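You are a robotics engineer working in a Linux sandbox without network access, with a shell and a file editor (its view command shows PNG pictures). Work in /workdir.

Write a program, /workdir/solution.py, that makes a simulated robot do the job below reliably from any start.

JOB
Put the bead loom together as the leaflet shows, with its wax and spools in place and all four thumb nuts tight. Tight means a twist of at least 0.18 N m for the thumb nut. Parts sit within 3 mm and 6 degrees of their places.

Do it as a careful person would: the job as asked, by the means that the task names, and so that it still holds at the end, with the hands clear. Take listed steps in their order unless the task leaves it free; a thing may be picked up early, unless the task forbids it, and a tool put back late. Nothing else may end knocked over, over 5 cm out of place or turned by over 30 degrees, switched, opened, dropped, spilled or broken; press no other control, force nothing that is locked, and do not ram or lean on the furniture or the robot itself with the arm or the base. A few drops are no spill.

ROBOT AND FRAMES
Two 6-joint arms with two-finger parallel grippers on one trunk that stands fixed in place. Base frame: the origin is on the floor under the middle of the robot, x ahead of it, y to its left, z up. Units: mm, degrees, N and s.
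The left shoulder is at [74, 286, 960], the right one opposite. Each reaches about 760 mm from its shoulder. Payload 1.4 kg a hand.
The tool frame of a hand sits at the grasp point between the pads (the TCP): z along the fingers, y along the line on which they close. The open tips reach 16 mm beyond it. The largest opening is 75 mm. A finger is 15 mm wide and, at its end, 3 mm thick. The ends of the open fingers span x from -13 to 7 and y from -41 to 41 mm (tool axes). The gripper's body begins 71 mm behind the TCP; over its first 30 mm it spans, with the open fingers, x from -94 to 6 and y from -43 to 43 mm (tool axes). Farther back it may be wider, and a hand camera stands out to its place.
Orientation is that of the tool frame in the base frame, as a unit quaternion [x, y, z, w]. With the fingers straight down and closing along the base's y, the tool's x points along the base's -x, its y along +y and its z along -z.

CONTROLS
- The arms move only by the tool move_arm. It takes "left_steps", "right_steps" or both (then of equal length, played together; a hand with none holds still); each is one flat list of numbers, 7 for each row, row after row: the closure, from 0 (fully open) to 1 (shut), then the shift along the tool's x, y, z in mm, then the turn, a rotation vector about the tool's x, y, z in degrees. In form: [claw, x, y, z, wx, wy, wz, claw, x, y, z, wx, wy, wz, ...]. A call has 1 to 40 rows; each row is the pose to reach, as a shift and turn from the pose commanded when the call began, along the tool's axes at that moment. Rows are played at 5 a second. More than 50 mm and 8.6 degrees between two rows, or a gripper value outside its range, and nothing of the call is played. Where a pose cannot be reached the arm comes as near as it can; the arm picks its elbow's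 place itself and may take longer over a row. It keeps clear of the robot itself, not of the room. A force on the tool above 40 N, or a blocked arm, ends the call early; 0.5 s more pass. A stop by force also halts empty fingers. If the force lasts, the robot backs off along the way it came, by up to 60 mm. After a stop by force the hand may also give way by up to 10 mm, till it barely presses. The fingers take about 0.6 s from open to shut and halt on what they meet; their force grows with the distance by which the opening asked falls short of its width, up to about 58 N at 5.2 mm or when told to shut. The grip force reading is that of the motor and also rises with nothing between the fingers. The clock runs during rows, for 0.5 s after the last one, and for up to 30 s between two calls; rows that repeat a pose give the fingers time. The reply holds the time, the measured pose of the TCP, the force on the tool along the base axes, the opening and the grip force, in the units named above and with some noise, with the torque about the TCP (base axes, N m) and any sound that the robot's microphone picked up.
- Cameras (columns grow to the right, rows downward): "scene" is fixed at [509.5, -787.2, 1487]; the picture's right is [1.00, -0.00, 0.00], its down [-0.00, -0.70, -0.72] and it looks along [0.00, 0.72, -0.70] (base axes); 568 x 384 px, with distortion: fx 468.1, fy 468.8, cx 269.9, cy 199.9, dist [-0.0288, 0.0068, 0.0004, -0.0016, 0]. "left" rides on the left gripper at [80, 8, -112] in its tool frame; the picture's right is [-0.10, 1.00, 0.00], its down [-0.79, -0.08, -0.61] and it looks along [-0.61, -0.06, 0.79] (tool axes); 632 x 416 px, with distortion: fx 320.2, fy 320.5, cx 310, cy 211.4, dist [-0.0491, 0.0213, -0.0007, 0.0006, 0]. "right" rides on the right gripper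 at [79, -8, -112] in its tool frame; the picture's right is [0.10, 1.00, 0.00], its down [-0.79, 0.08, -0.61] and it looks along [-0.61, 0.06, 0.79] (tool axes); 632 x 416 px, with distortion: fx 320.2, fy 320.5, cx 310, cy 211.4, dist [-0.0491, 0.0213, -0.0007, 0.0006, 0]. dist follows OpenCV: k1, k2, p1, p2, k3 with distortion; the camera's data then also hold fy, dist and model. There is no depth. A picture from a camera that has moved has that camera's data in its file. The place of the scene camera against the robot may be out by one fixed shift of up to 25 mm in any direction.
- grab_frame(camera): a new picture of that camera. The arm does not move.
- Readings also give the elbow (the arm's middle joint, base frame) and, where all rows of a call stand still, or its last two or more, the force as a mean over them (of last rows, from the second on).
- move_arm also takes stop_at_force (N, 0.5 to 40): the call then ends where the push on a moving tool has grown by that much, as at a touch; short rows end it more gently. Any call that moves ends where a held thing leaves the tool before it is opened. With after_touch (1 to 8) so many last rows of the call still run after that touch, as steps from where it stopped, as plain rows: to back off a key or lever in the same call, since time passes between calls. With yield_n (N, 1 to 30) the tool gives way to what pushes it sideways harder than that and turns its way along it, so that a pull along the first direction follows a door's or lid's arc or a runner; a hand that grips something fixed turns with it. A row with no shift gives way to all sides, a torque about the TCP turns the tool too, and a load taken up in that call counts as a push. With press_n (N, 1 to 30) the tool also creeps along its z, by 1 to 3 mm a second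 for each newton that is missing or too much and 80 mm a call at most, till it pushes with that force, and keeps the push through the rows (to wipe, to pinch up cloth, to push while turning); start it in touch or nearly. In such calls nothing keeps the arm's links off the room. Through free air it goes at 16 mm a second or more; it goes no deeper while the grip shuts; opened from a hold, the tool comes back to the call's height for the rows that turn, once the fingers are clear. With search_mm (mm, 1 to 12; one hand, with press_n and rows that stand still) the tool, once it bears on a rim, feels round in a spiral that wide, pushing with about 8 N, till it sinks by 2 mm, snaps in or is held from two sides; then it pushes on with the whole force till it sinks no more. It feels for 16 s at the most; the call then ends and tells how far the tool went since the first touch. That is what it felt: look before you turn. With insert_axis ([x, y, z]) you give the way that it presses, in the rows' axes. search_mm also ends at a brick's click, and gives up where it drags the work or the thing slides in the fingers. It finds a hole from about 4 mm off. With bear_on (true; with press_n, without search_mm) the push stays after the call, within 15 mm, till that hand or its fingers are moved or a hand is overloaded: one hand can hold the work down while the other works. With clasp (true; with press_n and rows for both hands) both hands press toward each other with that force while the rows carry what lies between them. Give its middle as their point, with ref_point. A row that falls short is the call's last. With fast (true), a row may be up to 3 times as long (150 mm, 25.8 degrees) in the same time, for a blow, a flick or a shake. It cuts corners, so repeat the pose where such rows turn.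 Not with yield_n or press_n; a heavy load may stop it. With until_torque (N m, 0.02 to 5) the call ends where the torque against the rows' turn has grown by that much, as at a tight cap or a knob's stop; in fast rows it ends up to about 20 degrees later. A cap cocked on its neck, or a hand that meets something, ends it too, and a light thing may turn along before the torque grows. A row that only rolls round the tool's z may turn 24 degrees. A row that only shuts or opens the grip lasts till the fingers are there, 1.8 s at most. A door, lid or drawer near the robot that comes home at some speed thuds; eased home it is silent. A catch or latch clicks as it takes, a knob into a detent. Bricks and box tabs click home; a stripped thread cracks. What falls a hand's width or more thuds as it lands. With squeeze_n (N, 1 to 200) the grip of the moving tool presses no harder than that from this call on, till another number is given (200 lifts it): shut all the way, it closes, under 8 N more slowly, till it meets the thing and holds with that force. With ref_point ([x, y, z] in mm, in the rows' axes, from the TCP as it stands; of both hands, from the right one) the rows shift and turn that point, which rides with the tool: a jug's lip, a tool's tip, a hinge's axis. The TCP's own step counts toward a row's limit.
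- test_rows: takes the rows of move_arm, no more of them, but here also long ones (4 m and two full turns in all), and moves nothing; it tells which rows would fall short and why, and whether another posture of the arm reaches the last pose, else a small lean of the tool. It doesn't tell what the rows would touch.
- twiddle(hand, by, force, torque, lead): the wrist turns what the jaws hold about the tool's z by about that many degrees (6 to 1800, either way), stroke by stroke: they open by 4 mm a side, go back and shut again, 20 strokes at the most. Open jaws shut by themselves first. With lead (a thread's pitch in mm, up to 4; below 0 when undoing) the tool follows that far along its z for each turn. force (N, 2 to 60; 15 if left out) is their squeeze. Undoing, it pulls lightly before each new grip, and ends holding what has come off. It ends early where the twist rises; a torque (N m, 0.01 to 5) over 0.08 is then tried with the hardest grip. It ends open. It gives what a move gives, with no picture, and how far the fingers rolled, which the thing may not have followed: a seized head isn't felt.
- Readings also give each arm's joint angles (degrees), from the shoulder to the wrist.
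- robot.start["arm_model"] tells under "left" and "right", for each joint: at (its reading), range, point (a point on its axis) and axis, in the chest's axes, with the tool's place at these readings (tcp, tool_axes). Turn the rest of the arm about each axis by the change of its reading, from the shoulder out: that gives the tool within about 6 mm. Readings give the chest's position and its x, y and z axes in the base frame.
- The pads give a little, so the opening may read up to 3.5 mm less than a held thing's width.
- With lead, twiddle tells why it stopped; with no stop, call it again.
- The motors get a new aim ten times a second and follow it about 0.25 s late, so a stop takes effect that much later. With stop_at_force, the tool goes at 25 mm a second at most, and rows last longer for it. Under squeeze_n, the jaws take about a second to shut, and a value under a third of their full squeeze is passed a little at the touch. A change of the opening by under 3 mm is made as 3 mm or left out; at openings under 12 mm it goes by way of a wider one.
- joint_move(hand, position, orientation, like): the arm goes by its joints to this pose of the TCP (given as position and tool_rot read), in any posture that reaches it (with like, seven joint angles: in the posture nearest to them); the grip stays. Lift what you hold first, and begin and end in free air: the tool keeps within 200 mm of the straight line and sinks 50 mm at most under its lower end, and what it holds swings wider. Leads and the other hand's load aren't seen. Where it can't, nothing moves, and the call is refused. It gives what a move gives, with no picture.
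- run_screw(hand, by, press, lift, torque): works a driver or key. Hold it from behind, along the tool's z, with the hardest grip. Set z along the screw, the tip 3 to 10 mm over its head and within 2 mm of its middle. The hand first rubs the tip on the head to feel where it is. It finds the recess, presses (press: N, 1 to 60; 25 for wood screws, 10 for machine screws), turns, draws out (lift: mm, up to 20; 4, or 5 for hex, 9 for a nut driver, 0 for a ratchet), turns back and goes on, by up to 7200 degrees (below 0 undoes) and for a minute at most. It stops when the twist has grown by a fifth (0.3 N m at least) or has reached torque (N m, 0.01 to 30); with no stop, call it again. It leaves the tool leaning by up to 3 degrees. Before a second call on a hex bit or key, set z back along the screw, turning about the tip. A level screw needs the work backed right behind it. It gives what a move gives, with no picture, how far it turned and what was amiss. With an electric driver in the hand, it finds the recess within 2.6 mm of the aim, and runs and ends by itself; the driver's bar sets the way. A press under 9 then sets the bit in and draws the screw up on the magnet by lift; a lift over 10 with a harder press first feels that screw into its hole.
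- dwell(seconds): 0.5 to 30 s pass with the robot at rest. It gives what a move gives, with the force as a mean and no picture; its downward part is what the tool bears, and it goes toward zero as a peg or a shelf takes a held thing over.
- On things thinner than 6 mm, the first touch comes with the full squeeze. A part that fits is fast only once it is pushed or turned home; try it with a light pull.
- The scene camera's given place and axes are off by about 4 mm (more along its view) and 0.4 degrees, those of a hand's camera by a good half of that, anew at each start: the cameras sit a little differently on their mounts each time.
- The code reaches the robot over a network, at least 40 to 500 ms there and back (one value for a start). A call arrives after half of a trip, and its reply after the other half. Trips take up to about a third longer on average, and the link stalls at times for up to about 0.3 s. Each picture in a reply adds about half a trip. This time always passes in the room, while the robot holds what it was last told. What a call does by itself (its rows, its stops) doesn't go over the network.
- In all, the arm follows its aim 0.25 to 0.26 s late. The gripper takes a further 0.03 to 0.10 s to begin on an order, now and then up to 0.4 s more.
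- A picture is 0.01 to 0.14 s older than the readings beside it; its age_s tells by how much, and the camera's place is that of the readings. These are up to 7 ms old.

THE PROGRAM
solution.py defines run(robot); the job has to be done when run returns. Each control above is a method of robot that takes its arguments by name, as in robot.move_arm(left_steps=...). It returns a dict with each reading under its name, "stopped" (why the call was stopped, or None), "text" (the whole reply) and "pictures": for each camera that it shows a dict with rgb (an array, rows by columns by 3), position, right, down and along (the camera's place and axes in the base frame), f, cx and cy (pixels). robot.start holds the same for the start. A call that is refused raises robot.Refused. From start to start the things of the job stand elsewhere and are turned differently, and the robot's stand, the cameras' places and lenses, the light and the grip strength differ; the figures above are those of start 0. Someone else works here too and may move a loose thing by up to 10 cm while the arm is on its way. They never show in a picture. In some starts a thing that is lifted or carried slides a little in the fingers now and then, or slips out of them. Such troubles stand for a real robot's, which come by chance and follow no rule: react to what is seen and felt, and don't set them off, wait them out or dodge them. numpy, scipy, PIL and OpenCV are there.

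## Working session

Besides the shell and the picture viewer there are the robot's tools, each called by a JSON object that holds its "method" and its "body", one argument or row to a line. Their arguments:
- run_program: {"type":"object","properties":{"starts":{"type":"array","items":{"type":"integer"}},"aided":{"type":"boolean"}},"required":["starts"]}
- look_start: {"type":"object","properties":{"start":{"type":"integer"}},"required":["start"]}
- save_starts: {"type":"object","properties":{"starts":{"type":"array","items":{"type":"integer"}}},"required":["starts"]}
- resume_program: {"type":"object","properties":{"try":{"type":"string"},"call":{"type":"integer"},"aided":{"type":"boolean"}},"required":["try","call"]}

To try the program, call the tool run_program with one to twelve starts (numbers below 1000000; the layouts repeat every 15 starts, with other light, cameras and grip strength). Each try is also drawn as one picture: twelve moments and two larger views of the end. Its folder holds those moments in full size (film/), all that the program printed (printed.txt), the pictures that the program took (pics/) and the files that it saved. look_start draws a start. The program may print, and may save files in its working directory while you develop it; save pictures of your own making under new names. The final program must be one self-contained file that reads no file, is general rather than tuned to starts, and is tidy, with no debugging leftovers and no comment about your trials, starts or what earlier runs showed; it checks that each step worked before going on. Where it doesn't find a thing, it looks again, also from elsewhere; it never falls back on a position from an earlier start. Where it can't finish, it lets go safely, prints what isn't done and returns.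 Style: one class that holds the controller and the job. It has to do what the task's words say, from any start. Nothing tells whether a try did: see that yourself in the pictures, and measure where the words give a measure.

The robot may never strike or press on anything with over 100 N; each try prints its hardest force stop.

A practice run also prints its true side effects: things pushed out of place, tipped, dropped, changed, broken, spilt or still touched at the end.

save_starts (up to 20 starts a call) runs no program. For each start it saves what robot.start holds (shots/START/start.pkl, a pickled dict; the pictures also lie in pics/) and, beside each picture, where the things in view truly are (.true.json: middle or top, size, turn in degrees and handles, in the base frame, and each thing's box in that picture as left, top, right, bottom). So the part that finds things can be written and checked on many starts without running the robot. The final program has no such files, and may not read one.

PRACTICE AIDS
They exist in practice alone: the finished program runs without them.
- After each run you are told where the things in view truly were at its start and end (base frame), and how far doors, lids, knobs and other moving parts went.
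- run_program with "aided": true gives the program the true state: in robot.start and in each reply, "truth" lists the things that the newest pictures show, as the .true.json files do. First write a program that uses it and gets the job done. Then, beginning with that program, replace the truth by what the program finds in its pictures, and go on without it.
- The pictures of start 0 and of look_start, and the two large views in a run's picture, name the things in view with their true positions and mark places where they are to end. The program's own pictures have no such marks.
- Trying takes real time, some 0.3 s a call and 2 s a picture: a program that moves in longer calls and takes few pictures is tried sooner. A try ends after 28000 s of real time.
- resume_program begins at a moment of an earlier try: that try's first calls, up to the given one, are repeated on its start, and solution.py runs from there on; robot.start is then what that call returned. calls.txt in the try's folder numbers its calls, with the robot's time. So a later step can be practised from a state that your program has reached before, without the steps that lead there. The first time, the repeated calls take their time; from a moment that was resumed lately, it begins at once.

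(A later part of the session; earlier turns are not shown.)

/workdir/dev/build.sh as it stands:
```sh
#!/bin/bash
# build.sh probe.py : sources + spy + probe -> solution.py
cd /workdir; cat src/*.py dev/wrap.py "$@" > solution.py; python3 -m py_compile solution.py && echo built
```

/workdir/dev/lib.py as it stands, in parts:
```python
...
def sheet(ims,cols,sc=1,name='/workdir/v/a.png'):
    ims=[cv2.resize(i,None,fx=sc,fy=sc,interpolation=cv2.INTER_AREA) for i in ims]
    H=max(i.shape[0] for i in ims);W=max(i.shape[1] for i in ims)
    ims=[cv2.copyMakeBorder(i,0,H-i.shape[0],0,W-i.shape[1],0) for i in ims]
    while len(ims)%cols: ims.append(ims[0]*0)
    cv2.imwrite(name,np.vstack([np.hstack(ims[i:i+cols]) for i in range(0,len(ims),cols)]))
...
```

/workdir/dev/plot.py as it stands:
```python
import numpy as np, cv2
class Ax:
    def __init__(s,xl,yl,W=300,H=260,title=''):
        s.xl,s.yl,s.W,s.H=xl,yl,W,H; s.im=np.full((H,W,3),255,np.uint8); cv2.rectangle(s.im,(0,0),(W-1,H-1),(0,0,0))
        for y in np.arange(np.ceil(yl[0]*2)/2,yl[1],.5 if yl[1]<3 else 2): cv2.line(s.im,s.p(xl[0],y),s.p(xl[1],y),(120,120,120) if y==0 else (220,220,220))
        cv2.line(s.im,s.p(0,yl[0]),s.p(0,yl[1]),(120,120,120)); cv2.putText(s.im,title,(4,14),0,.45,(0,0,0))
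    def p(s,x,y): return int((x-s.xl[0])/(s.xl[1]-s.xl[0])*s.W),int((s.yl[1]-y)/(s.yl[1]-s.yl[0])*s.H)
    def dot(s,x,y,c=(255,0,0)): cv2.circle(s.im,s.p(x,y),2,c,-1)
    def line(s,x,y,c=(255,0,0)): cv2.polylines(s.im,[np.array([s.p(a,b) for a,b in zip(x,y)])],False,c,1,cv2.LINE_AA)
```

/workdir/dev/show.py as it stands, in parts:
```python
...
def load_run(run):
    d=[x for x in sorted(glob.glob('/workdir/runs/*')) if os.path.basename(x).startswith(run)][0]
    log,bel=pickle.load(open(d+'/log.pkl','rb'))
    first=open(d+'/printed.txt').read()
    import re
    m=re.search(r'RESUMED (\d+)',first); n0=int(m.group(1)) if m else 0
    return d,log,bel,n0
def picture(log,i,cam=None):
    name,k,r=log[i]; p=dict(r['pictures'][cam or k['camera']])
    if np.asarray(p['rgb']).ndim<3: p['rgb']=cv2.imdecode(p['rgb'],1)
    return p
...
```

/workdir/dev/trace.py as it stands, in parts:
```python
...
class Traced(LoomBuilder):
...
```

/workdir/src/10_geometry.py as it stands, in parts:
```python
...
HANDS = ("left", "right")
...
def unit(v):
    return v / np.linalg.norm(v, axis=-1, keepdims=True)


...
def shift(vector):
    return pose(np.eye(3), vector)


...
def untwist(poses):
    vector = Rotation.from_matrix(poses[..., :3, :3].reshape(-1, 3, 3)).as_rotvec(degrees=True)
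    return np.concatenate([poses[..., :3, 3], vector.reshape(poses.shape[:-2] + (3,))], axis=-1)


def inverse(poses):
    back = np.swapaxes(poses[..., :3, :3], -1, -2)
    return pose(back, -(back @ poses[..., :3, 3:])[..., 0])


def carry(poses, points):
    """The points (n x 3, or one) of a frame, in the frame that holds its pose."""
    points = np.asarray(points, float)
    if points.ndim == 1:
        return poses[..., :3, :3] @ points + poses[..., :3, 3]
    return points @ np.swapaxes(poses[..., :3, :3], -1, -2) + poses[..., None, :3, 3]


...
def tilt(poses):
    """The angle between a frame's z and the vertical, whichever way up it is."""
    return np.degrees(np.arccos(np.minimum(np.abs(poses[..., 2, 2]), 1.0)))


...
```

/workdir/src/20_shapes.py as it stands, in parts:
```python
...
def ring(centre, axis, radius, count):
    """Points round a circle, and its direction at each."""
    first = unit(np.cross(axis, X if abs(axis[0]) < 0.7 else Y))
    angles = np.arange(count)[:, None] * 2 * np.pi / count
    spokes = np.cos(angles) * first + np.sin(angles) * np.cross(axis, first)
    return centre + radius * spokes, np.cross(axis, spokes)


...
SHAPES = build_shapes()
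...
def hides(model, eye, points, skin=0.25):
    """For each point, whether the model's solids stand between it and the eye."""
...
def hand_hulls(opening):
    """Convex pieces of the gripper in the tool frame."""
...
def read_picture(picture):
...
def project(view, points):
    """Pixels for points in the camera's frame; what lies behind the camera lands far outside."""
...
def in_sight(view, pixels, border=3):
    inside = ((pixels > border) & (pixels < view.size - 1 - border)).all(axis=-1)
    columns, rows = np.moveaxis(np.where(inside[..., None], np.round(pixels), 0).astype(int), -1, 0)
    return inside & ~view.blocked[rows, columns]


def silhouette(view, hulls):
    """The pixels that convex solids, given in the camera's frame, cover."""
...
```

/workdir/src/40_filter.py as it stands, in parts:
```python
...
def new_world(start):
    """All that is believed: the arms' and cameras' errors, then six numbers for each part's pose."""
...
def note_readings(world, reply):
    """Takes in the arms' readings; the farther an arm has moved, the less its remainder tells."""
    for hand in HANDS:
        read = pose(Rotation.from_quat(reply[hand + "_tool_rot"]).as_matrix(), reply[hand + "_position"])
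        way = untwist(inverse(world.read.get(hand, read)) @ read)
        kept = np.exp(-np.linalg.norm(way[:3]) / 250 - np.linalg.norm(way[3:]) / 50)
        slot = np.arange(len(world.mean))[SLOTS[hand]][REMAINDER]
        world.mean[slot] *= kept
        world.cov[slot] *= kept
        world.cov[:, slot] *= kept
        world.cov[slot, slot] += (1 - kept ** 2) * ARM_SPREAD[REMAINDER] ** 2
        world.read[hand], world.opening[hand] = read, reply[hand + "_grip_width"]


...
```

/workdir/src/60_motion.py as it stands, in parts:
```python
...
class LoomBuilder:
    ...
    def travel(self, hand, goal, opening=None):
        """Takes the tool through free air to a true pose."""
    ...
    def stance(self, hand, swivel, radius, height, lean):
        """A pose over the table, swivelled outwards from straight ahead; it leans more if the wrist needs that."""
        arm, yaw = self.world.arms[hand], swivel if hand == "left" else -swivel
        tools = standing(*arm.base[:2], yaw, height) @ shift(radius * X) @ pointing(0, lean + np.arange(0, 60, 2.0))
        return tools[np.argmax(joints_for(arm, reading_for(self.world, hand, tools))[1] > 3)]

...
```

```bash
cd /workdir; cat > dev/j3.py <<'EOF'
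import pickle,sys,glob,numpy as np
np.set_printoptions(linewidth=220,suppress=True,precision=1,floatmode='fixed')
out=pickle.load(open(glob.glob(f'/workdir/runs/{sys.argv[1]}*/probe.pkl')[0],'rb'))
for tag,dq,t,d in out:
    if tag!='away' and (len(sys.argv)<3 or tag in sys.argv[2]): print(f'{tag:5s} {t:5.1f} {dq[-1,0]:5.2f}',*[f'{(d[h][0]-dq[-1])} {d[h][1]} |' for h in ('left','right')])
EOF
python3 dev/j3.py 016
```

```text
hold    5.3  0.00 [ 0.4  0.1 -0.1  0.4  0.1  0.5] [-0.8 -3.3  0.0] | [-0.4 -0.2  0.0  0.3  0.2  0.1] [-1.3 -3.5  0.9] |
hold    6.2  0.00 [ 0.4  0.1 -0.1  0.4  0.1  0.5] [-0.8 -3.3  0.0] | [-0.4 -0.2  0.0  0.3  0.2  0.1] [-1.3 -3.5  0.9] |
hold    7.0  0.00 [ 0.4  0.1 -0.1  0.4  0.1  0.5] [-0.8 -3.3  0.0] | [-0.4 -0.2  0.0  0.3  0.2  0.1] [-1.3 -3.5  0.9] |
step    7.9  2.00 [ 0.1 -0.0 -0.5  0.2 -0.1  0.2] [ 2.2 -0.9  2.6] | [-0.6 -0.3 -0.1  0.1 -0.2 -0.6] [ 0.7 -3.8  2.7] |
step    8.8  2.00 [ 0.2 -0.0 -0.6  0.2 -0.2  0.2] [ 2.2 -2.4  2.6] | [-0.6 -0.4 -0.1  0.1 -0.3 -0.7] [ 0.8 -3.9  3.0] |
step    9.7  2.00 [ 0.2 -0.0 -0.6  0.2 -0.2  0.2] [ 2.2 -2.4  2.6] | [-0.6 -0.4 -0.1  0.1 -0.3 -0.7] [ 0.8 -3.9  3.0] |
step   10.6  2.00 [ 0.2 -0.0 -0.6  0.2 -0.2  0.2] [ 2.2 -2.4  2.6] | [-0.6 -0.4 -0.1  0.1 -0.3 -0.7] [ 0.8 -3.9  3.0] |
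step   11.5  2.00 [ 0.2 -0.0 -0.6  0.2 -0.2  0.2] [ 2.2 -2.4  2.6] | [-0.6 -0.4 -0.1  0.1 -0.3 -0.7] [ 0.8 -3.9  3.0] |
step   12.4  0.00 [ 0.3  0.6 -0.1  0.1  0.1  0.3] [-0.1 -2.1 -3.3] | [ 0.1  0.1  0.8 -0.6  0.1 -0.0] [-1.5 -0.2 -3.8] |
step   13.3  0.00 [ 0.3  0.6 -0.1  0.1  0.2  0.4] [-0.2 -2.0 -3.5] | [ 0.1  0.1  0.7 -0.6  0.2 -0.0] [-1.5 -0.2 -4.2] |
step   14.2  0.00 [ 0.3  0.6 -0.1  0.1  0.2  0.4] [-0.2 -2.0 -3.5] | [ 0.1  0.1  0.7 -0.6  0.2 -0.0] [-1.5 -0.2 -4.2] |
step   15.0  0.00 [ 0.3  0.6 -0.1  0.1  0.2  0.4] [-0.2 -2.0 -3.5] | [ 0.1  0.1  0.7 -0.6  0.2 -0.0] [-1.5 -0.2 -4.2] |
step   15.9  0.00 [ 0.3  0.6 -0.1  0.1  0.2  0.4] [-0.2 -2.0 -3.5] | [ 0.1  0.1  0.7 -0.6  0.2 -0.0] [-1.5 -0.2 -4.2] |
stair  16.8  0.15 [ 0.2  0.5 -0.3  0.2  0.1  0.2] [ 0.0 -1.5 -2.0] | [-0.1  0.0  0.3 -0.1  0.1 -0.2] [-1.0 -0.6 -1.6] |
stair  17.7  0.30 [ 0.2  0.4 -0.6  0.8  0.0  0.1] [-0.4 -1.1  0.5] | [-0.0 -0.2  0.3 -0.2 -0.1 -0.2] [-0.2 -0.1  0.0] |
stair  18.6  0.45 [ 0.0  0.2 -0.5  0.6 -0.1 -0.1] [-0.4 -0.7  1.0] | [-0.2 -0.4  0.4 -0.3 -0.3 -0.5] [-0.5 -1.3  0.6] |
stair  19.5  0.60 [-0.2  0.1 -0.2  0.4 -0.3 -0.2] [-0.4  0.6  0.8] | [-0.2 -0.3  0.4 -0.2 -0.1 -0.1] [-0.8 -1.5  0.5] |
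stair  20.4  0.75 [-0.2  0.1 -0.6  0.6 -0.1 -0.3] [-0.3  1.1  1.7] | [-0.3 -0.5  0.3 -0.1 -0.3 -0.3] [-0.3 -1.8  2.1] |
stair  21.3  0.90 [-0.3 -0.0 -0.6  0.7 -0.4 -0.4] [0.5 1.5 3.0] | [-0.2 -0.6  0.5 -0.3 -0.3 -0.3] [-1.0 -1.2  1.5] |
stair  22.1  1.05 [-0.4 -0.2 -0.5  0.4 -0.5 -0.6] [1.0 1.5 3.7] | [-0.3 -0.8  0.8 -0.5 -0.5 -0.4] [-1.4 -0.9  1.4] |
stair  23.1  1.20 [-0.3 -0.3 -0.2  0.3 -0.5 -0.6] [0.6 0.8 3.1] | [-0.2 -0.6  0.5 -0.2 -0.2 -0.2] [-1.2 -0.9  1.2] |
stair  24.0  1.35 [-0.3 -0.5 -0.1  0.1 -0.3 -0.3] [0.2 0.8 3.4] | [-0.2 -0.5  0.5 -0.2 -0.5 -0.3] [-1.0 -0.7  1.4] |
stair  24.9  1.20 [-0.1 -0.2 -0.0  0.1 -0.2 -0.1] [-0.1  0.0  1.2] | [-0.1 -0.4  0.5 -0.3 -0.3 -0.1] [-1.3 -0.0 -0.2] |
stair  25.8  1.05 [ 0.0 -0.1  0.0 -0.1 -0.0  0.0] [-0.1 -0.7 -0.0] | [-0.1 -0.2  0.5 -0.3 -0.2  0.0] [-0.5 -0.0 -0.8] |
stair  26.6  0.90 [-0.0  0.2  0.2 -0.2  0.0  0.1] [-0.6  0.5 -1.7] | [-0.0 -0.0 -0.1  0.1 -0.0  0.1] [-0.2 -0.3  0.3] |
stair  27.6  0.75 [ 0.1  0.2  0.3 -0.2  0.2  0.2] [-1.2 -0.6 -3.1] | [ 0.1  0.1  0.2 -0.2  0.1  0.2] [-0.7  0.4 -1.6] |
stair  28.4  0.60 [-0.0  0.4  0.2 -0.0  0.0  0.2] [-1.1  0.0 -3.0] | [-0.0  0.2  0.1 -0.2 -0.0  0.3] [-0.3  0.2 -2.0] |
stair  29.3  0.45 [-0.1  0.2  0.1  0.0  0.1  0.0] [-0.8  0.1 -1.9] | [ 0.1  0.3  0.4 -0.4  0.2  0.3] [-0.6  0.2 -3.5] |
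stair  30.2  0.30 [ 0.1  0.4 -0.1  0.2  0.2  0.2] [-0.5 -0.4 -1.7] | [ 0.2  0.5  0.2 -0.1  0.4  0.4] [-1.0  0.3 -4.4] |
stair  31.2  0.15 [ 0.1  0.5 -0.2  0.3  0.4  0.2] [-0.8 -0.1 -2.5] | [ 0.1  0.2  0.4 -0.3 -0.1  0.0] [-1.1  0.6 -2.9] |
stair  32.1  0.00 [ 0.1  0.6 -0.2  0.2  0.0  0.1] [-0.2 -1.1 -2.7] | [ 0.1  0.4  0.4 -0.3  0.2  0.1] [-1.5  0.3 -4.7] |
old    35.4  0.00 [-0.1  0.4 -0.2  0.3 -0.1 -0.1] [-0.1  0.2 -1.3] | [-0.1 -0.1  0.5 -0.1 -0.0 -0.1] [-2.0 -0.9 -1.7] |
old    38.5  0.00 [-0.1 -0.1  0.1  0.3  0.0 -0.2] [-1.3  1.1  0.4] | [-0.2 -0.0  0.1 -0.1 -0.1 -0.1] [ 0.1 -1.7 -0.8] |
old    41.7  0.00 [-0.0  0.5 -0.4  0.5  0.0 -0.0] [-0.3 -0.0 -0.8] | [-0.2  0.4  0.0 -0.0 -0.1 -0.2] [-0.5 -1.9 -2.6] |
old    44.9  0.00 [-0.1  0.3 -0.4  0.4 -0.1 -0.0] [0.1 0.6 0.3] | [-0.1 -0.0 -0.1  0.1 -0.2 -0.0] [-0.2 -0.8  0.4] |
old    48.1  0.00 [-0.0  0.1 -0.0  0.3  0.0 -0.1] [-1.6  0.3 -0.7] | [-0.1  0.4 -0.3  0.1 -0.0 -0.0] [ 0.5 -0.8 -1.4] |
old    51.2  0.00 [-0.0 -0.0 -0.1  0.1  0.0 -0.0] [ 0.2 -0.0  0.5] | [-0.0 -0.1  0.3 -0.2  0.1  0.2] [-0.7 -0.5 -1.2] |
old2   54.6  0.00 [ 0.2  0.1 -0.2  0.1  0.0 -0.2] [ 0.6 -1.0  0.2] | [-0.4  0.1  0.2 -0.2 -0.1 -0.1] [-0.3 -2.8 -1.9] |
old2   57.9  0.00 [-0.2  0.1 -0.0  0.2 -0.2 -0.2] [-1.0  1.0 -0.8] | [-0.0 -0.0  0.1  0.1  0.1 -0.0] [-1.2  0.0 -0.4] |
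old2   61.1  0.00 [-0.0 -0.1  0.5 -0.3  0.0 -0.0] [-1.0 -0.2 -0.9] | [-0.0  0.2  0.4 -0.5 -0.1 -0.2] [ 0.1 -0.3 -2.9] |
old2   64.2  0.00 [ 0.1  0.4 -0.1  0.2  0.0 -0.2] [-0.4 -0.4 -1.9] | [-0.1  0.2  0.3 -0.4 -0.1  0.1] [ 0.1 -0.6 -2.3] |
old2   67.4  0.00 [-0.1  0.3 -0.3  0.4 -0.2 -0.0] [-0.1 -0.1 -0.3] | [-0.0 -0.1  0.2 -0.2 -0.0 -0.0] [-0.2 -0.2 -0.2] |
old2   70.6  0.00 [ 0.2 -0.0  0.2 -0.1 -0.1 -0.0] [-0.6 -1.5 -1.0] | [-0.0  0.1 -0.1  0.1  0.1 -0.0] [-0.3 -0.4 -0.5] |
slow   75.0  0.00 [-0.1  0.2 -0.6  0.6 -0.1 -0.2] [0.8 0.5 2.1] | [-0.0  0.4 -0.2  0.1 -0.1  0.1] [ 0.2  0.2 -2.2] |
slow   79.5  0.00 [-0.1  0.1 -0.0  0.2 -0.2 -0.1] [-0.9 -0.3 -0.5] | [-0.2 -0.0  0.5 -0.4 -0.3 -0.0] [-1.2 -0.8 -2.1] |
slow   83.9  0.00 [-0.0  0.2 -0.6  0.6 -0.2 -0.1] [ 0.5 -0.4  1.1] | [-0.2  0.1  0.0 -0.0 -0.2 -0.2] [-0.2 -1.2 -0.7] |
slow   88.4  0.00 [ 0.1  0.4 -0.3  0.4  0.0 -0.0] [-0.5 -0.9 -1.1] | [-0.0  0.1 -0.2  0.2 -0.2 -0.0] [0.1 0.4 0.2] |
slow   92.8  0.00 [ 0.1  0.1 -0.2  0.5 -0.1  0.3] [-0.8 -0.9  0.7] | [-0.3 -0.1  0.0 -0.1 -0.3 -0.3] [ 0.1 -2.0  0.3] |
slow   97.2  0.00 [-0.0  0.3 -0.5  0.4 -0.3 -0.2] [ 0.5 -0.5  0.0] | [-0.0 -0.1  0.1 -0.1 -0.2 -0.0] [0.2 0.3 0.1] |
long  101.8 -0.00 [ 0.1  0.2 -0.3  0.3  0.0 -0.1] [ 0.8 -0.8  0.7] | [-0.1  0.3 -0.2  0.1 -0.2 -0.0] [ 0.2 -0.4 -1.0] |
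long  106.3 -0.00 [-0.1  0.2 -0.3  0.5 -0.1 -0.1] [-0.5  0.7 -0.1] | [-0.1  0.4 -0.2  0.1 -0.1 -0.1] [-0.0 -0.6 -1.9] |
long  111.0 -0.00 [ 0.1  0.3 -0.5  0.4 -0.1  0.2] [ 1.1 -0.9  0.7] | [-0.1 -0.0  0.1 -0.1 -0.1  0.1] [-0.0 -0.1 -0.8] |
long  115.6 -0.00 [-0.0  0.3 -0.2  0.2 -0.2  0.1] [-0.0 -0.5 -0.8] | [-0.2  0.3 -0.2  0.1 -0.3 -0.0] [ 0.2 -0.2 -1.6] |
long  120.4 -0.00 [-0.0  0.3 -0.4  0.5  0.0  0.1] [-0.4 -0.2 -0.1] | [-0.2  0.2 -0.1  0.1 -0.0 -0.0] [-0.2 -1.1 -0.7] |
long  124.9 -0.00 [ 0.1  0.1 -0.1  0.1  0.2 -0.0] [-0.0 -0.6  0.2] | [-0.2 -0.0 -0.2  0.2 -0.3 -0.0] [-0.2 -0.8  0.6] |
```

```bash
cd /workdir && cat > dev/probe.py <<'EOF'
def main(robot):
    b=Traced(robot); w=b.world; out=[]
    for h in HANDS: b.travel(h,b.stance(h,0,400,900,10))
    A=dict(b.aims); pos=np.zeros(3)
    def go(tag,ds):
        nonlocal pos
        k={}; ds=pos+np.array(ds,float).reshape(-1,3); pos=ds[-1]
        for h in HANDS:
            P=shift(ds)@A[h]
            k[h+'_steps']=np.c_[np.zeros(len(P)),untwist(inverse(b.aims[h])@P)].ravel().tolist(); b.aims[h]=P[-1]
        r=robot.move_arm(**k); note_readings(w,r)
        print(f'{tag:6s}',pos,*[f'{w.read[h][:3,3]-b.aims[h][:3,3]}' for h in HANDS])
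    np.set_printoptions(precision=1,floatmode='fixed',sign=' ')
    go('pre',[[0,3,-3],[0,6,-6]]); go('hold',[0,0,0])
    for s,n in ((.05,8),(.15,8),(.3,8),(.6,8),(1.5,8)):
        for i in range(n): go(f'{s}',[0,s,-s])
    for i in range(6): go('fine',np.outer(np.arange(1,11)/10,[0,1.5,-1.5]))
    for i in range(6): go('taper',np.outer([.5,.75,.88,.95,.98,.99,1],[0,3,-3]))
EOF
dev/build.sh dev/trace.py dev/probe.py
```

```text
built
```

{"method": "run_program", "body": {
  "starts": [5],
  "aided": true
}}

```text
start 5: the program ran to its end; ended at 70 s after 56 calls; force stops 0; side effects: none; picture: runs/017_start5/film.png
truly, at the start (base frame, mm): loom bed middle [470.0, -133.0, 784.0], turned -102.0 degrees; thread wax middle [609.0, -461.0, 750.0], turned -80.0 degrees; warp spool middle [348.0, -485.0, 760.0], turned 162.0 degrees; loom side middle [617.0, -28.0, 763.0], turned -87.0 degrees; warp roller middle [469.0, 175.0, 763.0], turned -87.0 degrees; comb bar middle [401.0, -360.0, 749.0], turned 109.0 degrees; warp spool middle [534.0, -549.0, 760.0], turned 95.0 degrees; loom side middle [655.0, -377.0, 763.0], turned 16.0 degrees; warp roller middle [472.0, 115.0, 763.0], turned -87.0 degrees; comb bar middle [425.0, -574.0, 749.0], turned -85.0 degrees; thumb nut middle [299.0, -40.0, 748.0], turned 18.0 degrees; thumb nut middle [308.0, -311.0, 748.0], turned -92.0 degrees; thumb nut middle [328.0, -423.0, 748.0], turned 82.0 degrees; thumb nut middle [316.0, -134.0, 748.0], turned 73.0 degrees; roller rest middle [470.0, 146.0, 753.0], turned -87.0 degrees
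truly, at the end (base frame, mm): loom bed middle [470.0, -133.0, 784.0], turned -102.0 degrees; thread wax middle [609.0, -461.0, 750.0], turned -80.0 degrees; warp spool middle [348.0, -485.0, 760.0], turned 162.0 degrees; loom side middle [617.0, -28.0, 763.0], turned -87.0 degrees; warp roller middle [469.0, 175.0, 763.0], turned -87.0 degrees; comb bar middle [401.0, -360.0, 749.0], turned 109.0 degrees; warp spool middle [534.0, -549.0, 760.0], turned 95.0 degrees; loom side middle [655.0, -377.0, 763.0], turned 16.0 degrees; warp roller middle [472.0, 115.0, 763.0], turned -87.0 degrees; comb bar middle [425.0, -574.0, 749.0], turned -85.0 degrees; thumb nut middle [299.0, -40.0, 748.0], turned 18.0 degrees; thumb nut middle [308.0, -311.0, 748.0], turned -92.0 degrees; thumb nut middle [328.0, -423.0, 748.0], turned 82.0 degrees; thumb nut middle [316.0, -134.0, 748.0], turned 73.0 degrees; roller rest middle [470.0, 146.0, 753.0], turned -87.0 degrees; leaflet middle [801.0, -81.0, 873.0], turned -83.0 degrees
-0.7 -1.1  3.9]
0.15   [ 0.0  7.0 -7.0] [-1.4  0.3  2.0] [-0.8 -1.6  2.0]
0.15   [ 0.0  7.2 -7.2] [-1.3  0.1  0.7] [-0.8 -1.7  2.2]
0.15   [ 0.0  7.3 -7.3] [-1.3  0.4  0.9] [-0.8 -1.8  2.3]
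0.15   [ 0.0  7.5 -7.5] [-1.3  0.1  1.0] [-0.8 -2.0  2.5]
0.15   [ 0.0  7.6 -7.6] [-0.5 -0.2  0.8] [-0.4 -1.7  2.5]
0.3    [ 0.0  7.9 -7.9] [-0.5 -0.1  1.2] [-0.4 -1.6  2.6]
0.3    [ 0.0  8.2 -8.2] [-0.6  0.8  1.6] [ 0.2 -2.0  2.7]
0.3    [ 0.0  8.5 -8.5] [-0.4  0.5  1.4] [ 0.2 -2.3  3.0]
0.3    [ 0.0  8.8 -8.8] [ 0.0 -0.1  1.8] [ 0.1 -1.6  3.2]
0.3    [ 0.0  9.1 -9.1] [ 0.0 -0.4  2.1] [ 0.3 -0.7  3.8]
0.3    [ 0.0  9.4 -9.4] [ 0.5  0.5  2.0] [ 0.4 -0.9  3.0]
0.3    [ 0.0  9.7 -9.7] [-0.2 -0.0  1.2] [ 0.4 -1.3  3.8]
0.3    [  0.0  10.0 -10.0] [-0.2  0.2  1.3] [ 0.3 -0.5  3.3]
0.6    [  0.0  10.6 -10.6] [ 0.1 -0.2  1.9] [ 0.3 -1.1  3.8]
0.6    [  0.0  11.2 -11.2] [ 0.1 -0.8  2.5] [ 0.5 -1.2  4.3]
0.6    [  0.0  11.8 -11.8] [ 0.1 -1.5  2.1] [ 0.9 -2.0  4.9]
0.6    [  0.0  12.4 -12.4] [-1.0 -0.4  1.3] [ 0.7 -2.0  5.1]
0.6    [  0.0  13.0 -13.0] [-1.2 -1.1  1.6] [ 0.5 -1.9  5.0]
0.6    [  0.0  13.6 -13.6] [-1.1 -0.1  1.2] [ 0.7 -1.4  4.0]
0.6    [  0.0  14.2 -14.2] [-1.1 -0.7  1.9] [ 0.8 -0.6  4.6]
0.6    [  0.0  14.8 -14.8] [-1.3 -0.3  2.3] [ 0.3 -0.3  3.9]
1.5    [  0.0  16.3 -16.3] [-0.5 -0.3  3.2] [-0.2 -0.7  3.7]
1.5    [  0.0  17.8 -17.8] [-0.7 -1.8  3.8] [-0.5 -0.9  3.0]
1.5    [  0.0  19.3 -19.3] [ 0.4 -0.7  3.0] [ 0.0 -0.5  4.0]
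1.5    [  0.0  20.8 -20.8] [ 1.1 -0.6  2.5] [-0.2 -0.5  4.1]
1.5    [  0.0  22.3 -22.3] [ 1.6 -0.5  3.4] [-0.1 -1.1  3.4]
1.5    [  0.0  23.8 -23.8] [ 0.6  0.1  2.7] [ 0.1  0.1  3.5]
1.5    [  0.0  25.3 -25.3] [ 1.0 -0.2  2.7] [ 0.6  0.3  3.3]
1.5    [  0.0  26.8 -26.8] [ 1.1  0.4  3.5] [-0.1 -0.4  3.0]
fine   [  0.0  28.3 -28.3] [ 1.3  0.1  2.4] [ 0.0 -0.5  2.7]
fine   [  0.0  29.8 -29.8] [-1.3 -0.2  0.5] [ 0.1 -1.0  2.4]
fine   [  0.0  31.3 -31.3] [-0.2  0.7  1.7] [ 0.8 -0.6  3.1]
fine   [  0.0  32.8 -32.8] [-0.9  0.9  2.5] [-0.7 -1.0  1.9]
fine   [  0.0  34.3 -34.3] [-0.6  0.4  2.2] [ 0.6 -0.8  3.1]
fine   [  0.0  35.8 -35.8] [-0.2 -0.1  1.1] [-0.1 -0.8  2.6]
taper  [  0.0  38.8 -38.8] [ 0.2 -0.0  2.5] [ 0.8 -0.6  2.8]
taper  [  0.0  41.8 -41.8] [-0.1 -0.9  2.3] [ 1.0 -0.9  2.8]
taper  [  0.0  44.8 -44.8] [ 0.0 -0.0  2.6] [ 0.0 -0.3  3.4]
taper  [  0.0  47.8 -47.8] [ 0.2  0.4  1.7] [ 0.2 -1.6  2.2]
taper  [  0.0  50.8 -50.8] [-0.4 -0.8  2.7] [-0.6 -1.5  0.9]
taper  [  0.0  53.8 -53.8] [ 0.2 -0.4  2.3] [-0.1 -1.5  2.4]
real time 32 cpu 1
```

```bash
cd /workdir && head -32 $(ls -d runs/* | tail -1)/printed.txt
```

```text
pre    [ 0.0  6.0 -6.0] [-1.1  0.6  3.1] [-0.5 -1.4  3.8]
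hold   [ 0.0  6.0 -6.0] [-1.2  0.5  3.2] [-0.5 -1.4  3.9]
0.05   [ 0.0  6.0 -6.0] [-1.2  0.4  3.3] [-0.5 -1.5  4.0]
0.05   [ 0.0  6.1 -6.1] [-1.2  0.4  3.3] [-0.5 -1.5  4.0]
0.05   [ 0.0  6.1 -6.1] [-1.2  0.3  3.4] [-0.5 -1.6  4.1]
0.05   [ 0.0  6.2 -6.2] [-1.2  0.3  3.4] [-0.5 -1.6  4.1]
0.05   [ 0.0  6.2 -6.2] [-1.2  0.2  3.5] [-0.5 -1.7  4.2]
0.05   [ 0.0  6.3 -6.3] [-1.2  0.2  3.5] [-0.5 -1.7  4.2]
0.05   [ 0.0  6.3 -6.3] [-1.2  0.1  3.6] [-0.5 -1.8  4.3]
0.05   [ 0.0  6.4 -6.4] [-1.2  0.1  3.6] [-0.5 -1.8  4.3]
0.15   [ 0.0  6.5 -6.5] [-1.2 -0.1  3.8] [-0.5 -2.0  4.5]
0.15   [ 0.0  6.7 -6.7] [-1.4  0.8  2.7] [-0.5 -2.1  4.6]
0.15   [ 0.0  6.8 -6.8] [-1.4  0.4  1.9] [-0.7 -1.1  3.9]
0.15   [ 0.0  7.0 -7.0] [-1.4  0.3  2.0] [-0.8 -1.6  2.0]
0.15   [ 0.0  7.2 -7.2] [-1.3  0.1  0.7] [-0.8 -1.7  2.2]
0.15   [ 0.0  7.3 -7.3] [-1.3  0.4  0.9] [-0.8 -1.8  2.3]
0.15   [ 0.0  7.5 -7.5] [-1.3  0.1  1.0] [-0.8 -2.0  2.5]
0.15   [ 0.0  7.6 -7.6] [-0.5 -0.2  0.8] [-0.4 -1.7  2.5]
0.3    [ 0.0  7.9 -7.9] [-0.5 -0.1  1.2] [-0.4 -1.6  2.6]
0.3    [ 0.0  8.2 -8.2] [-0.6  0.8  1.6] [ 0.2 -2.0  2.7]
0.3    [ 0.0  8.5 -8.5] [-0.4  0.5  1.4] [ 0.2 -2.3  3.0]
0.3    [ 0.0  8.8 -8.8] [ 0.0 -0.1  1.8] [ 0.1 -1.6  3.2]
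0.3    [ 0.0  9.1 -9.1] [ 0.0 -0.4  2.1] [ 0.3 -0.7  3.8]
0.3    [ 0.0  9.4 -9.4] [ 0.5  0.5  2.0] [ 0.4 -0.9  3.0]
0.3    [ 0.0  9.7 -9.7] [-0.2 -0.0  1.2] [ 0.4 -1.3  3.8]
0.3    [  0.0  10.0 -10.0] [-0.2  0.2  1.3] [ 0.3 -0.5  3.3]
0.6    [  0.0  10.6 -10.6] [ 0.1 -0.2  1.9] [ 0.3 -1.1  3.8]
0.6    [  0.0  11.2 -11.2] [ 0.1 -0.8  2.5] [ 0.5 -1.2  4.3]
0.6    [  0.0  11.8 -11.8] [ 0.1 -1.5  2.1] [ 0.9 -2.0  4.9]
0.6    [  0.0  12.4 -12.4] [-1.0 -0.4  1.3] [ 0.7 -2.0  5.1]
0.6    [  0.0  13.0 -13.0] [-1.2 -1.1  1.6] [ 0.5 -1.9  5.0]
0.6    [  0.0  13.6 -13.6] [-1.1 -0.1  1.2] [ 0.7 -1.4  4.0]
```

```bash
cd /workdir/dev && python3 show.py 015 404,407,99,12 2 100,40,440,300 && python3 - <<'EOF'
from show import *
d,log,bel,n0=load_run('015')
for i in (392,396,399,404,407):
    c,C,parts=bel[i]; B=[p[1] for p in parts if p[0]=='bed'][0]
    print(i,[(p[0],(inverse(B)@p[1])[:3,3].round(1).tolist(),round(float(tilt(inverse(B)@p[1])),1),p[3] and round(p[3],2)) for p in parts if p[3] and p[0] in('nut','comb','side','bed')])
EOF
```

```text
392 [('side', [0.3, -50.5, 17.8], 0.2, np.float64(0.75)), ('side', [0.5, 50.6, 17.2], 0.1, np.float64(0.56)), ('comb', [-81.1, 0.8, 63.9], 0.1, np.float64(0.62)), ('nut', [-55.8, -188.0, 0.4], 0.3, np.float64(0.75)), ('nut', [-80.3, -48.7, 96.9], 0.3, np.float64(0.67))]
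396 [('bed', [0.0, 0.0, 0.0], 0.0, np.float64(0.52)), ('side', [0.4, -50.6, 18.0], 0.2, np.float64(0.74)), ('side', [0.5, 50.6, 17.2], 0.1, np.float64(0.55)), ('comb', [-81.2, 0.7, 63.9], 0.2, np.float64(0.61)), ('nut', [-55.8, -188.3, 0.4], 0.3, np.float64(0.75)), ('nut', [-79.8, -48.6, 97.9], 0.1, np.float64(0.65))]
399 [('side', [0.4, -50.6, 18.0], 0.2, np.float64(0.75)), ('side', [0.5, 50.6, 17.2], 0.1, np.float64(0.54)), ('comb', [-81.2, 0.7, 63.9], 0.2, np.float64(0.61)), ('nut', [-55.8, -188.3, 0.4], 0.3, np.float64(0.75)), ('nut', [-80.3, -48.0, 89.9], 0.5, np.float64(0.7))]
404 [('side', [0.4, -50.6, 18.0], 0.2, np.float64(0.75)), ('side', [0.5, 50.6, 17.2], 0.1, np.float64(0.49)), ('comb', [-81.2, 0.7, 63.9], 0.3, np.float64(0.6)), ('nut', [-55.7, -188.4, 0.4], 0.2, np.float64(0.73)), ('nut', [-79.4, -49.2, 83.6], 3.0, np.float64(0.75))]
407 [('bed', [0.0, 0.0, 0.0], 0.0, np.float64(0.8)), ('side', [0.3, -50.6, 18.1], 0.2, np.float64(0.75)), ('side', [0.4, 50.6, 17.2], 0.1, np.float64(0.58)), ('comb', [-81.2, 0.7, 63.9], 0.3, np.float64(0.62)), ('nut', [-56.3, -188.3, 0.2], 0.3, np.float64(0.73)), ('nut', [-79.3, -49.1, 84.1], 3.3, np.float64(0.68))]
```

View /workdir/v/a.png

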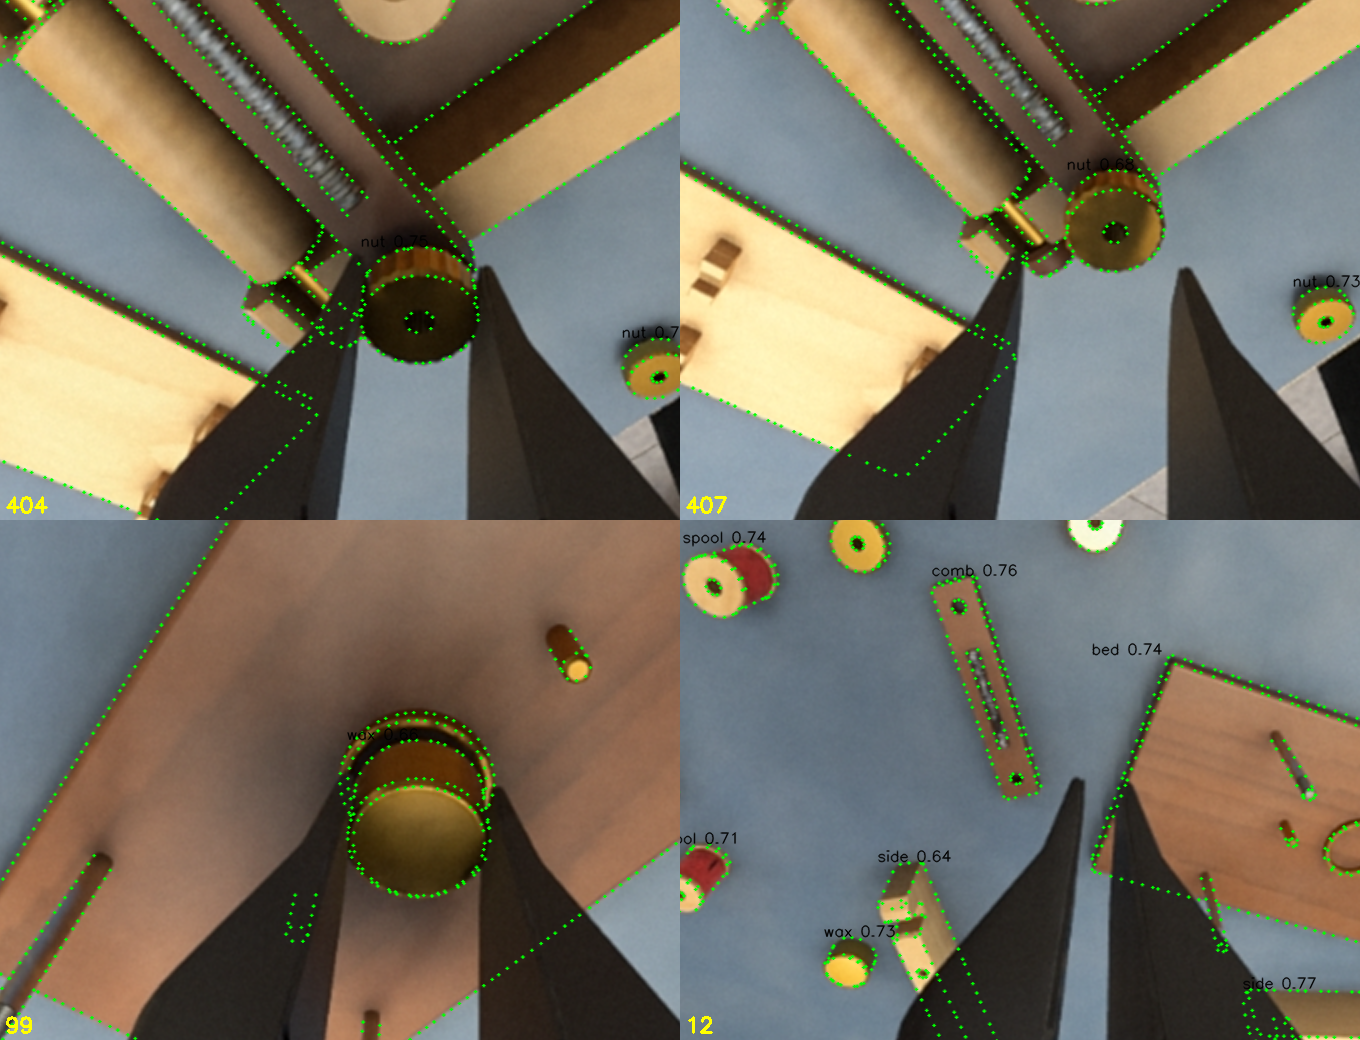

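```bash
cd /workdir/dev && cat > m1.py <<'EOF'
"""edge strength for circles (z, r) of a part, summed over pictures with the believed poses"""
from show import *
from plot import Ax
d,log,bel,n0=load_run(sys.argv[1]); w=new_world(log[0][2]); ims=[]
def scan(kind,calls,zs,rs,cond,at=np.zeros(3)):
    acc=np.zeros((len(zs),len(rs))); n=0
    for i in calls:
        c,C,parts=bel[i]
        if c=='scene': continue
        S=[(SHAPES[p[0]],inverse(C)@p[1]) for p in parts]; v=None
        for p in parts:
            if p[0]!=kind or not p[2] or not cond(p[1]): continue
            T=inverse(C)@p[1]@shift(at)
            if not 100<T[2,3]<260: continue
            if v is None:
                v=read_picture(picture(log,i,c)); tool=inverse(w.mounts[c]); op=log[i-1][2].get(c+'_grip_width',30)
                v.blocked=cv2.dilate(silhouette(v,[carry(tool,h) for h in hand_hulls(op)]),np.ones((7,7),np.uint8))>0
                g=np.log(v.image+15); gx=cv2.Sobel(g,-1,1,0)/8; gy=cv2.Sobel(g,-1,0,1)/8
            ring0,al=ring(np.zeros(3),Z,1.,60); mid=carry(T,ring0*rs[-1]+zs[-1]*Z); ok=in_sight(v,project(v,mid),8)
            for m,A in S:
                if m is not SHAPES[kind] or np.abs(A@shift(at)-T).max()>1e-6: ok&=~hides(m,inverse(A)[:3,3],carry(inverse(A),mid))
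            if ok.mean()<.5: continue
            P=ring0[ok][None,None]*rs[None,:,None,None]+zs[:,None,None,None]*Z
            px=project(v,carry(T,P.reshape(-1,3))); t=unit(project(v,carry(T,(P+.1*al[ok]).reshape(-1,3)))-px)
            f=lambda im: cv2.remap(im,px.reshape(len(zs)*len(rs),-1,2).astype(np.float32),None,cv2.INTER_LINEAR).reshape(-1,3)
            s=np.linalg.norm(f(gx)*t[:,1:]-f(gy)*t[:,:1],axis=1); acc+=np.minimum(s,.35).reshape(len(zs),len(rs),-1).mean(-1); n+=1
    acc/=n; pk=(acc==cv2.dilate(acc,np.ones((5,5))))&(acc>.5*acc.max())
    print(kind,n,[(round(zs[a],1),round(rs[b],1),round(acc[a,b],3)) for a,b in zip(*np.nonzero(pk))])
    im=cv2.applyColorMap(np.uint8(255*acc[::-1]/acc.max()),cv2.COLORMAP_JET); im=cv2.resize(im,(320,420)); cv2.putText(im,f'{kind} z{zs[0]}..{zs[-1]:.0f} r{rs[0]}..{rs[-1]:.0f}',(3,15),0,.5,(255,255,255)); ims.append(im)
calls=sorted(bel)
ontable=lambda T:T[2,3]<741.5
scan('nut',calls[:140],np.arange(0,20,.2),np.arange(10,16,.1),ontable)
scan('wax',calls[:140],np.arange(12,23,.2),np.arange(12,19,.1),lambda T:T[2,3]<741.5 or abs(T[2,3]-758)<.7)
scan('bed',[i for i in calls if i<135],np.arange(16,28,.2),np.arange(15,23,.1),lambda T:True)
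scan('spool',calls[:140],np.arange(33,43,.2),np.arange(11,16,.1),lambda T:T[2,3]<741.5 or abs(T[2,3]-758)<.7)
sheet(ims,4)
EOF
python3 m1.py 015 | sed 's/np.float64//g'
```

```text
nut 38 [((0.0), (10.0), (0.153)), ((0.0), (12.0), (0.157)), ((3.8), (13.6), (0.152)), ((7.8), (13.7), (0.193)), ((16.2), (12.6), (0.269))]
wax 22 [((18.4), (15.8), (0.27)), ((19.8), (14.7), (0.273))]
bed 12 [((17.8), (19.1), (0.236)), ((20.8), (16.6), (0.237)), ((20.8), (17.4), (0.238)), ((22.6), (16.8), (0.271)), ((23.2), (19.4), (0.249))]
spool 107 [((36.8), (14.0), (0.177)), ((39.4), (13.5), (0.325))]
```

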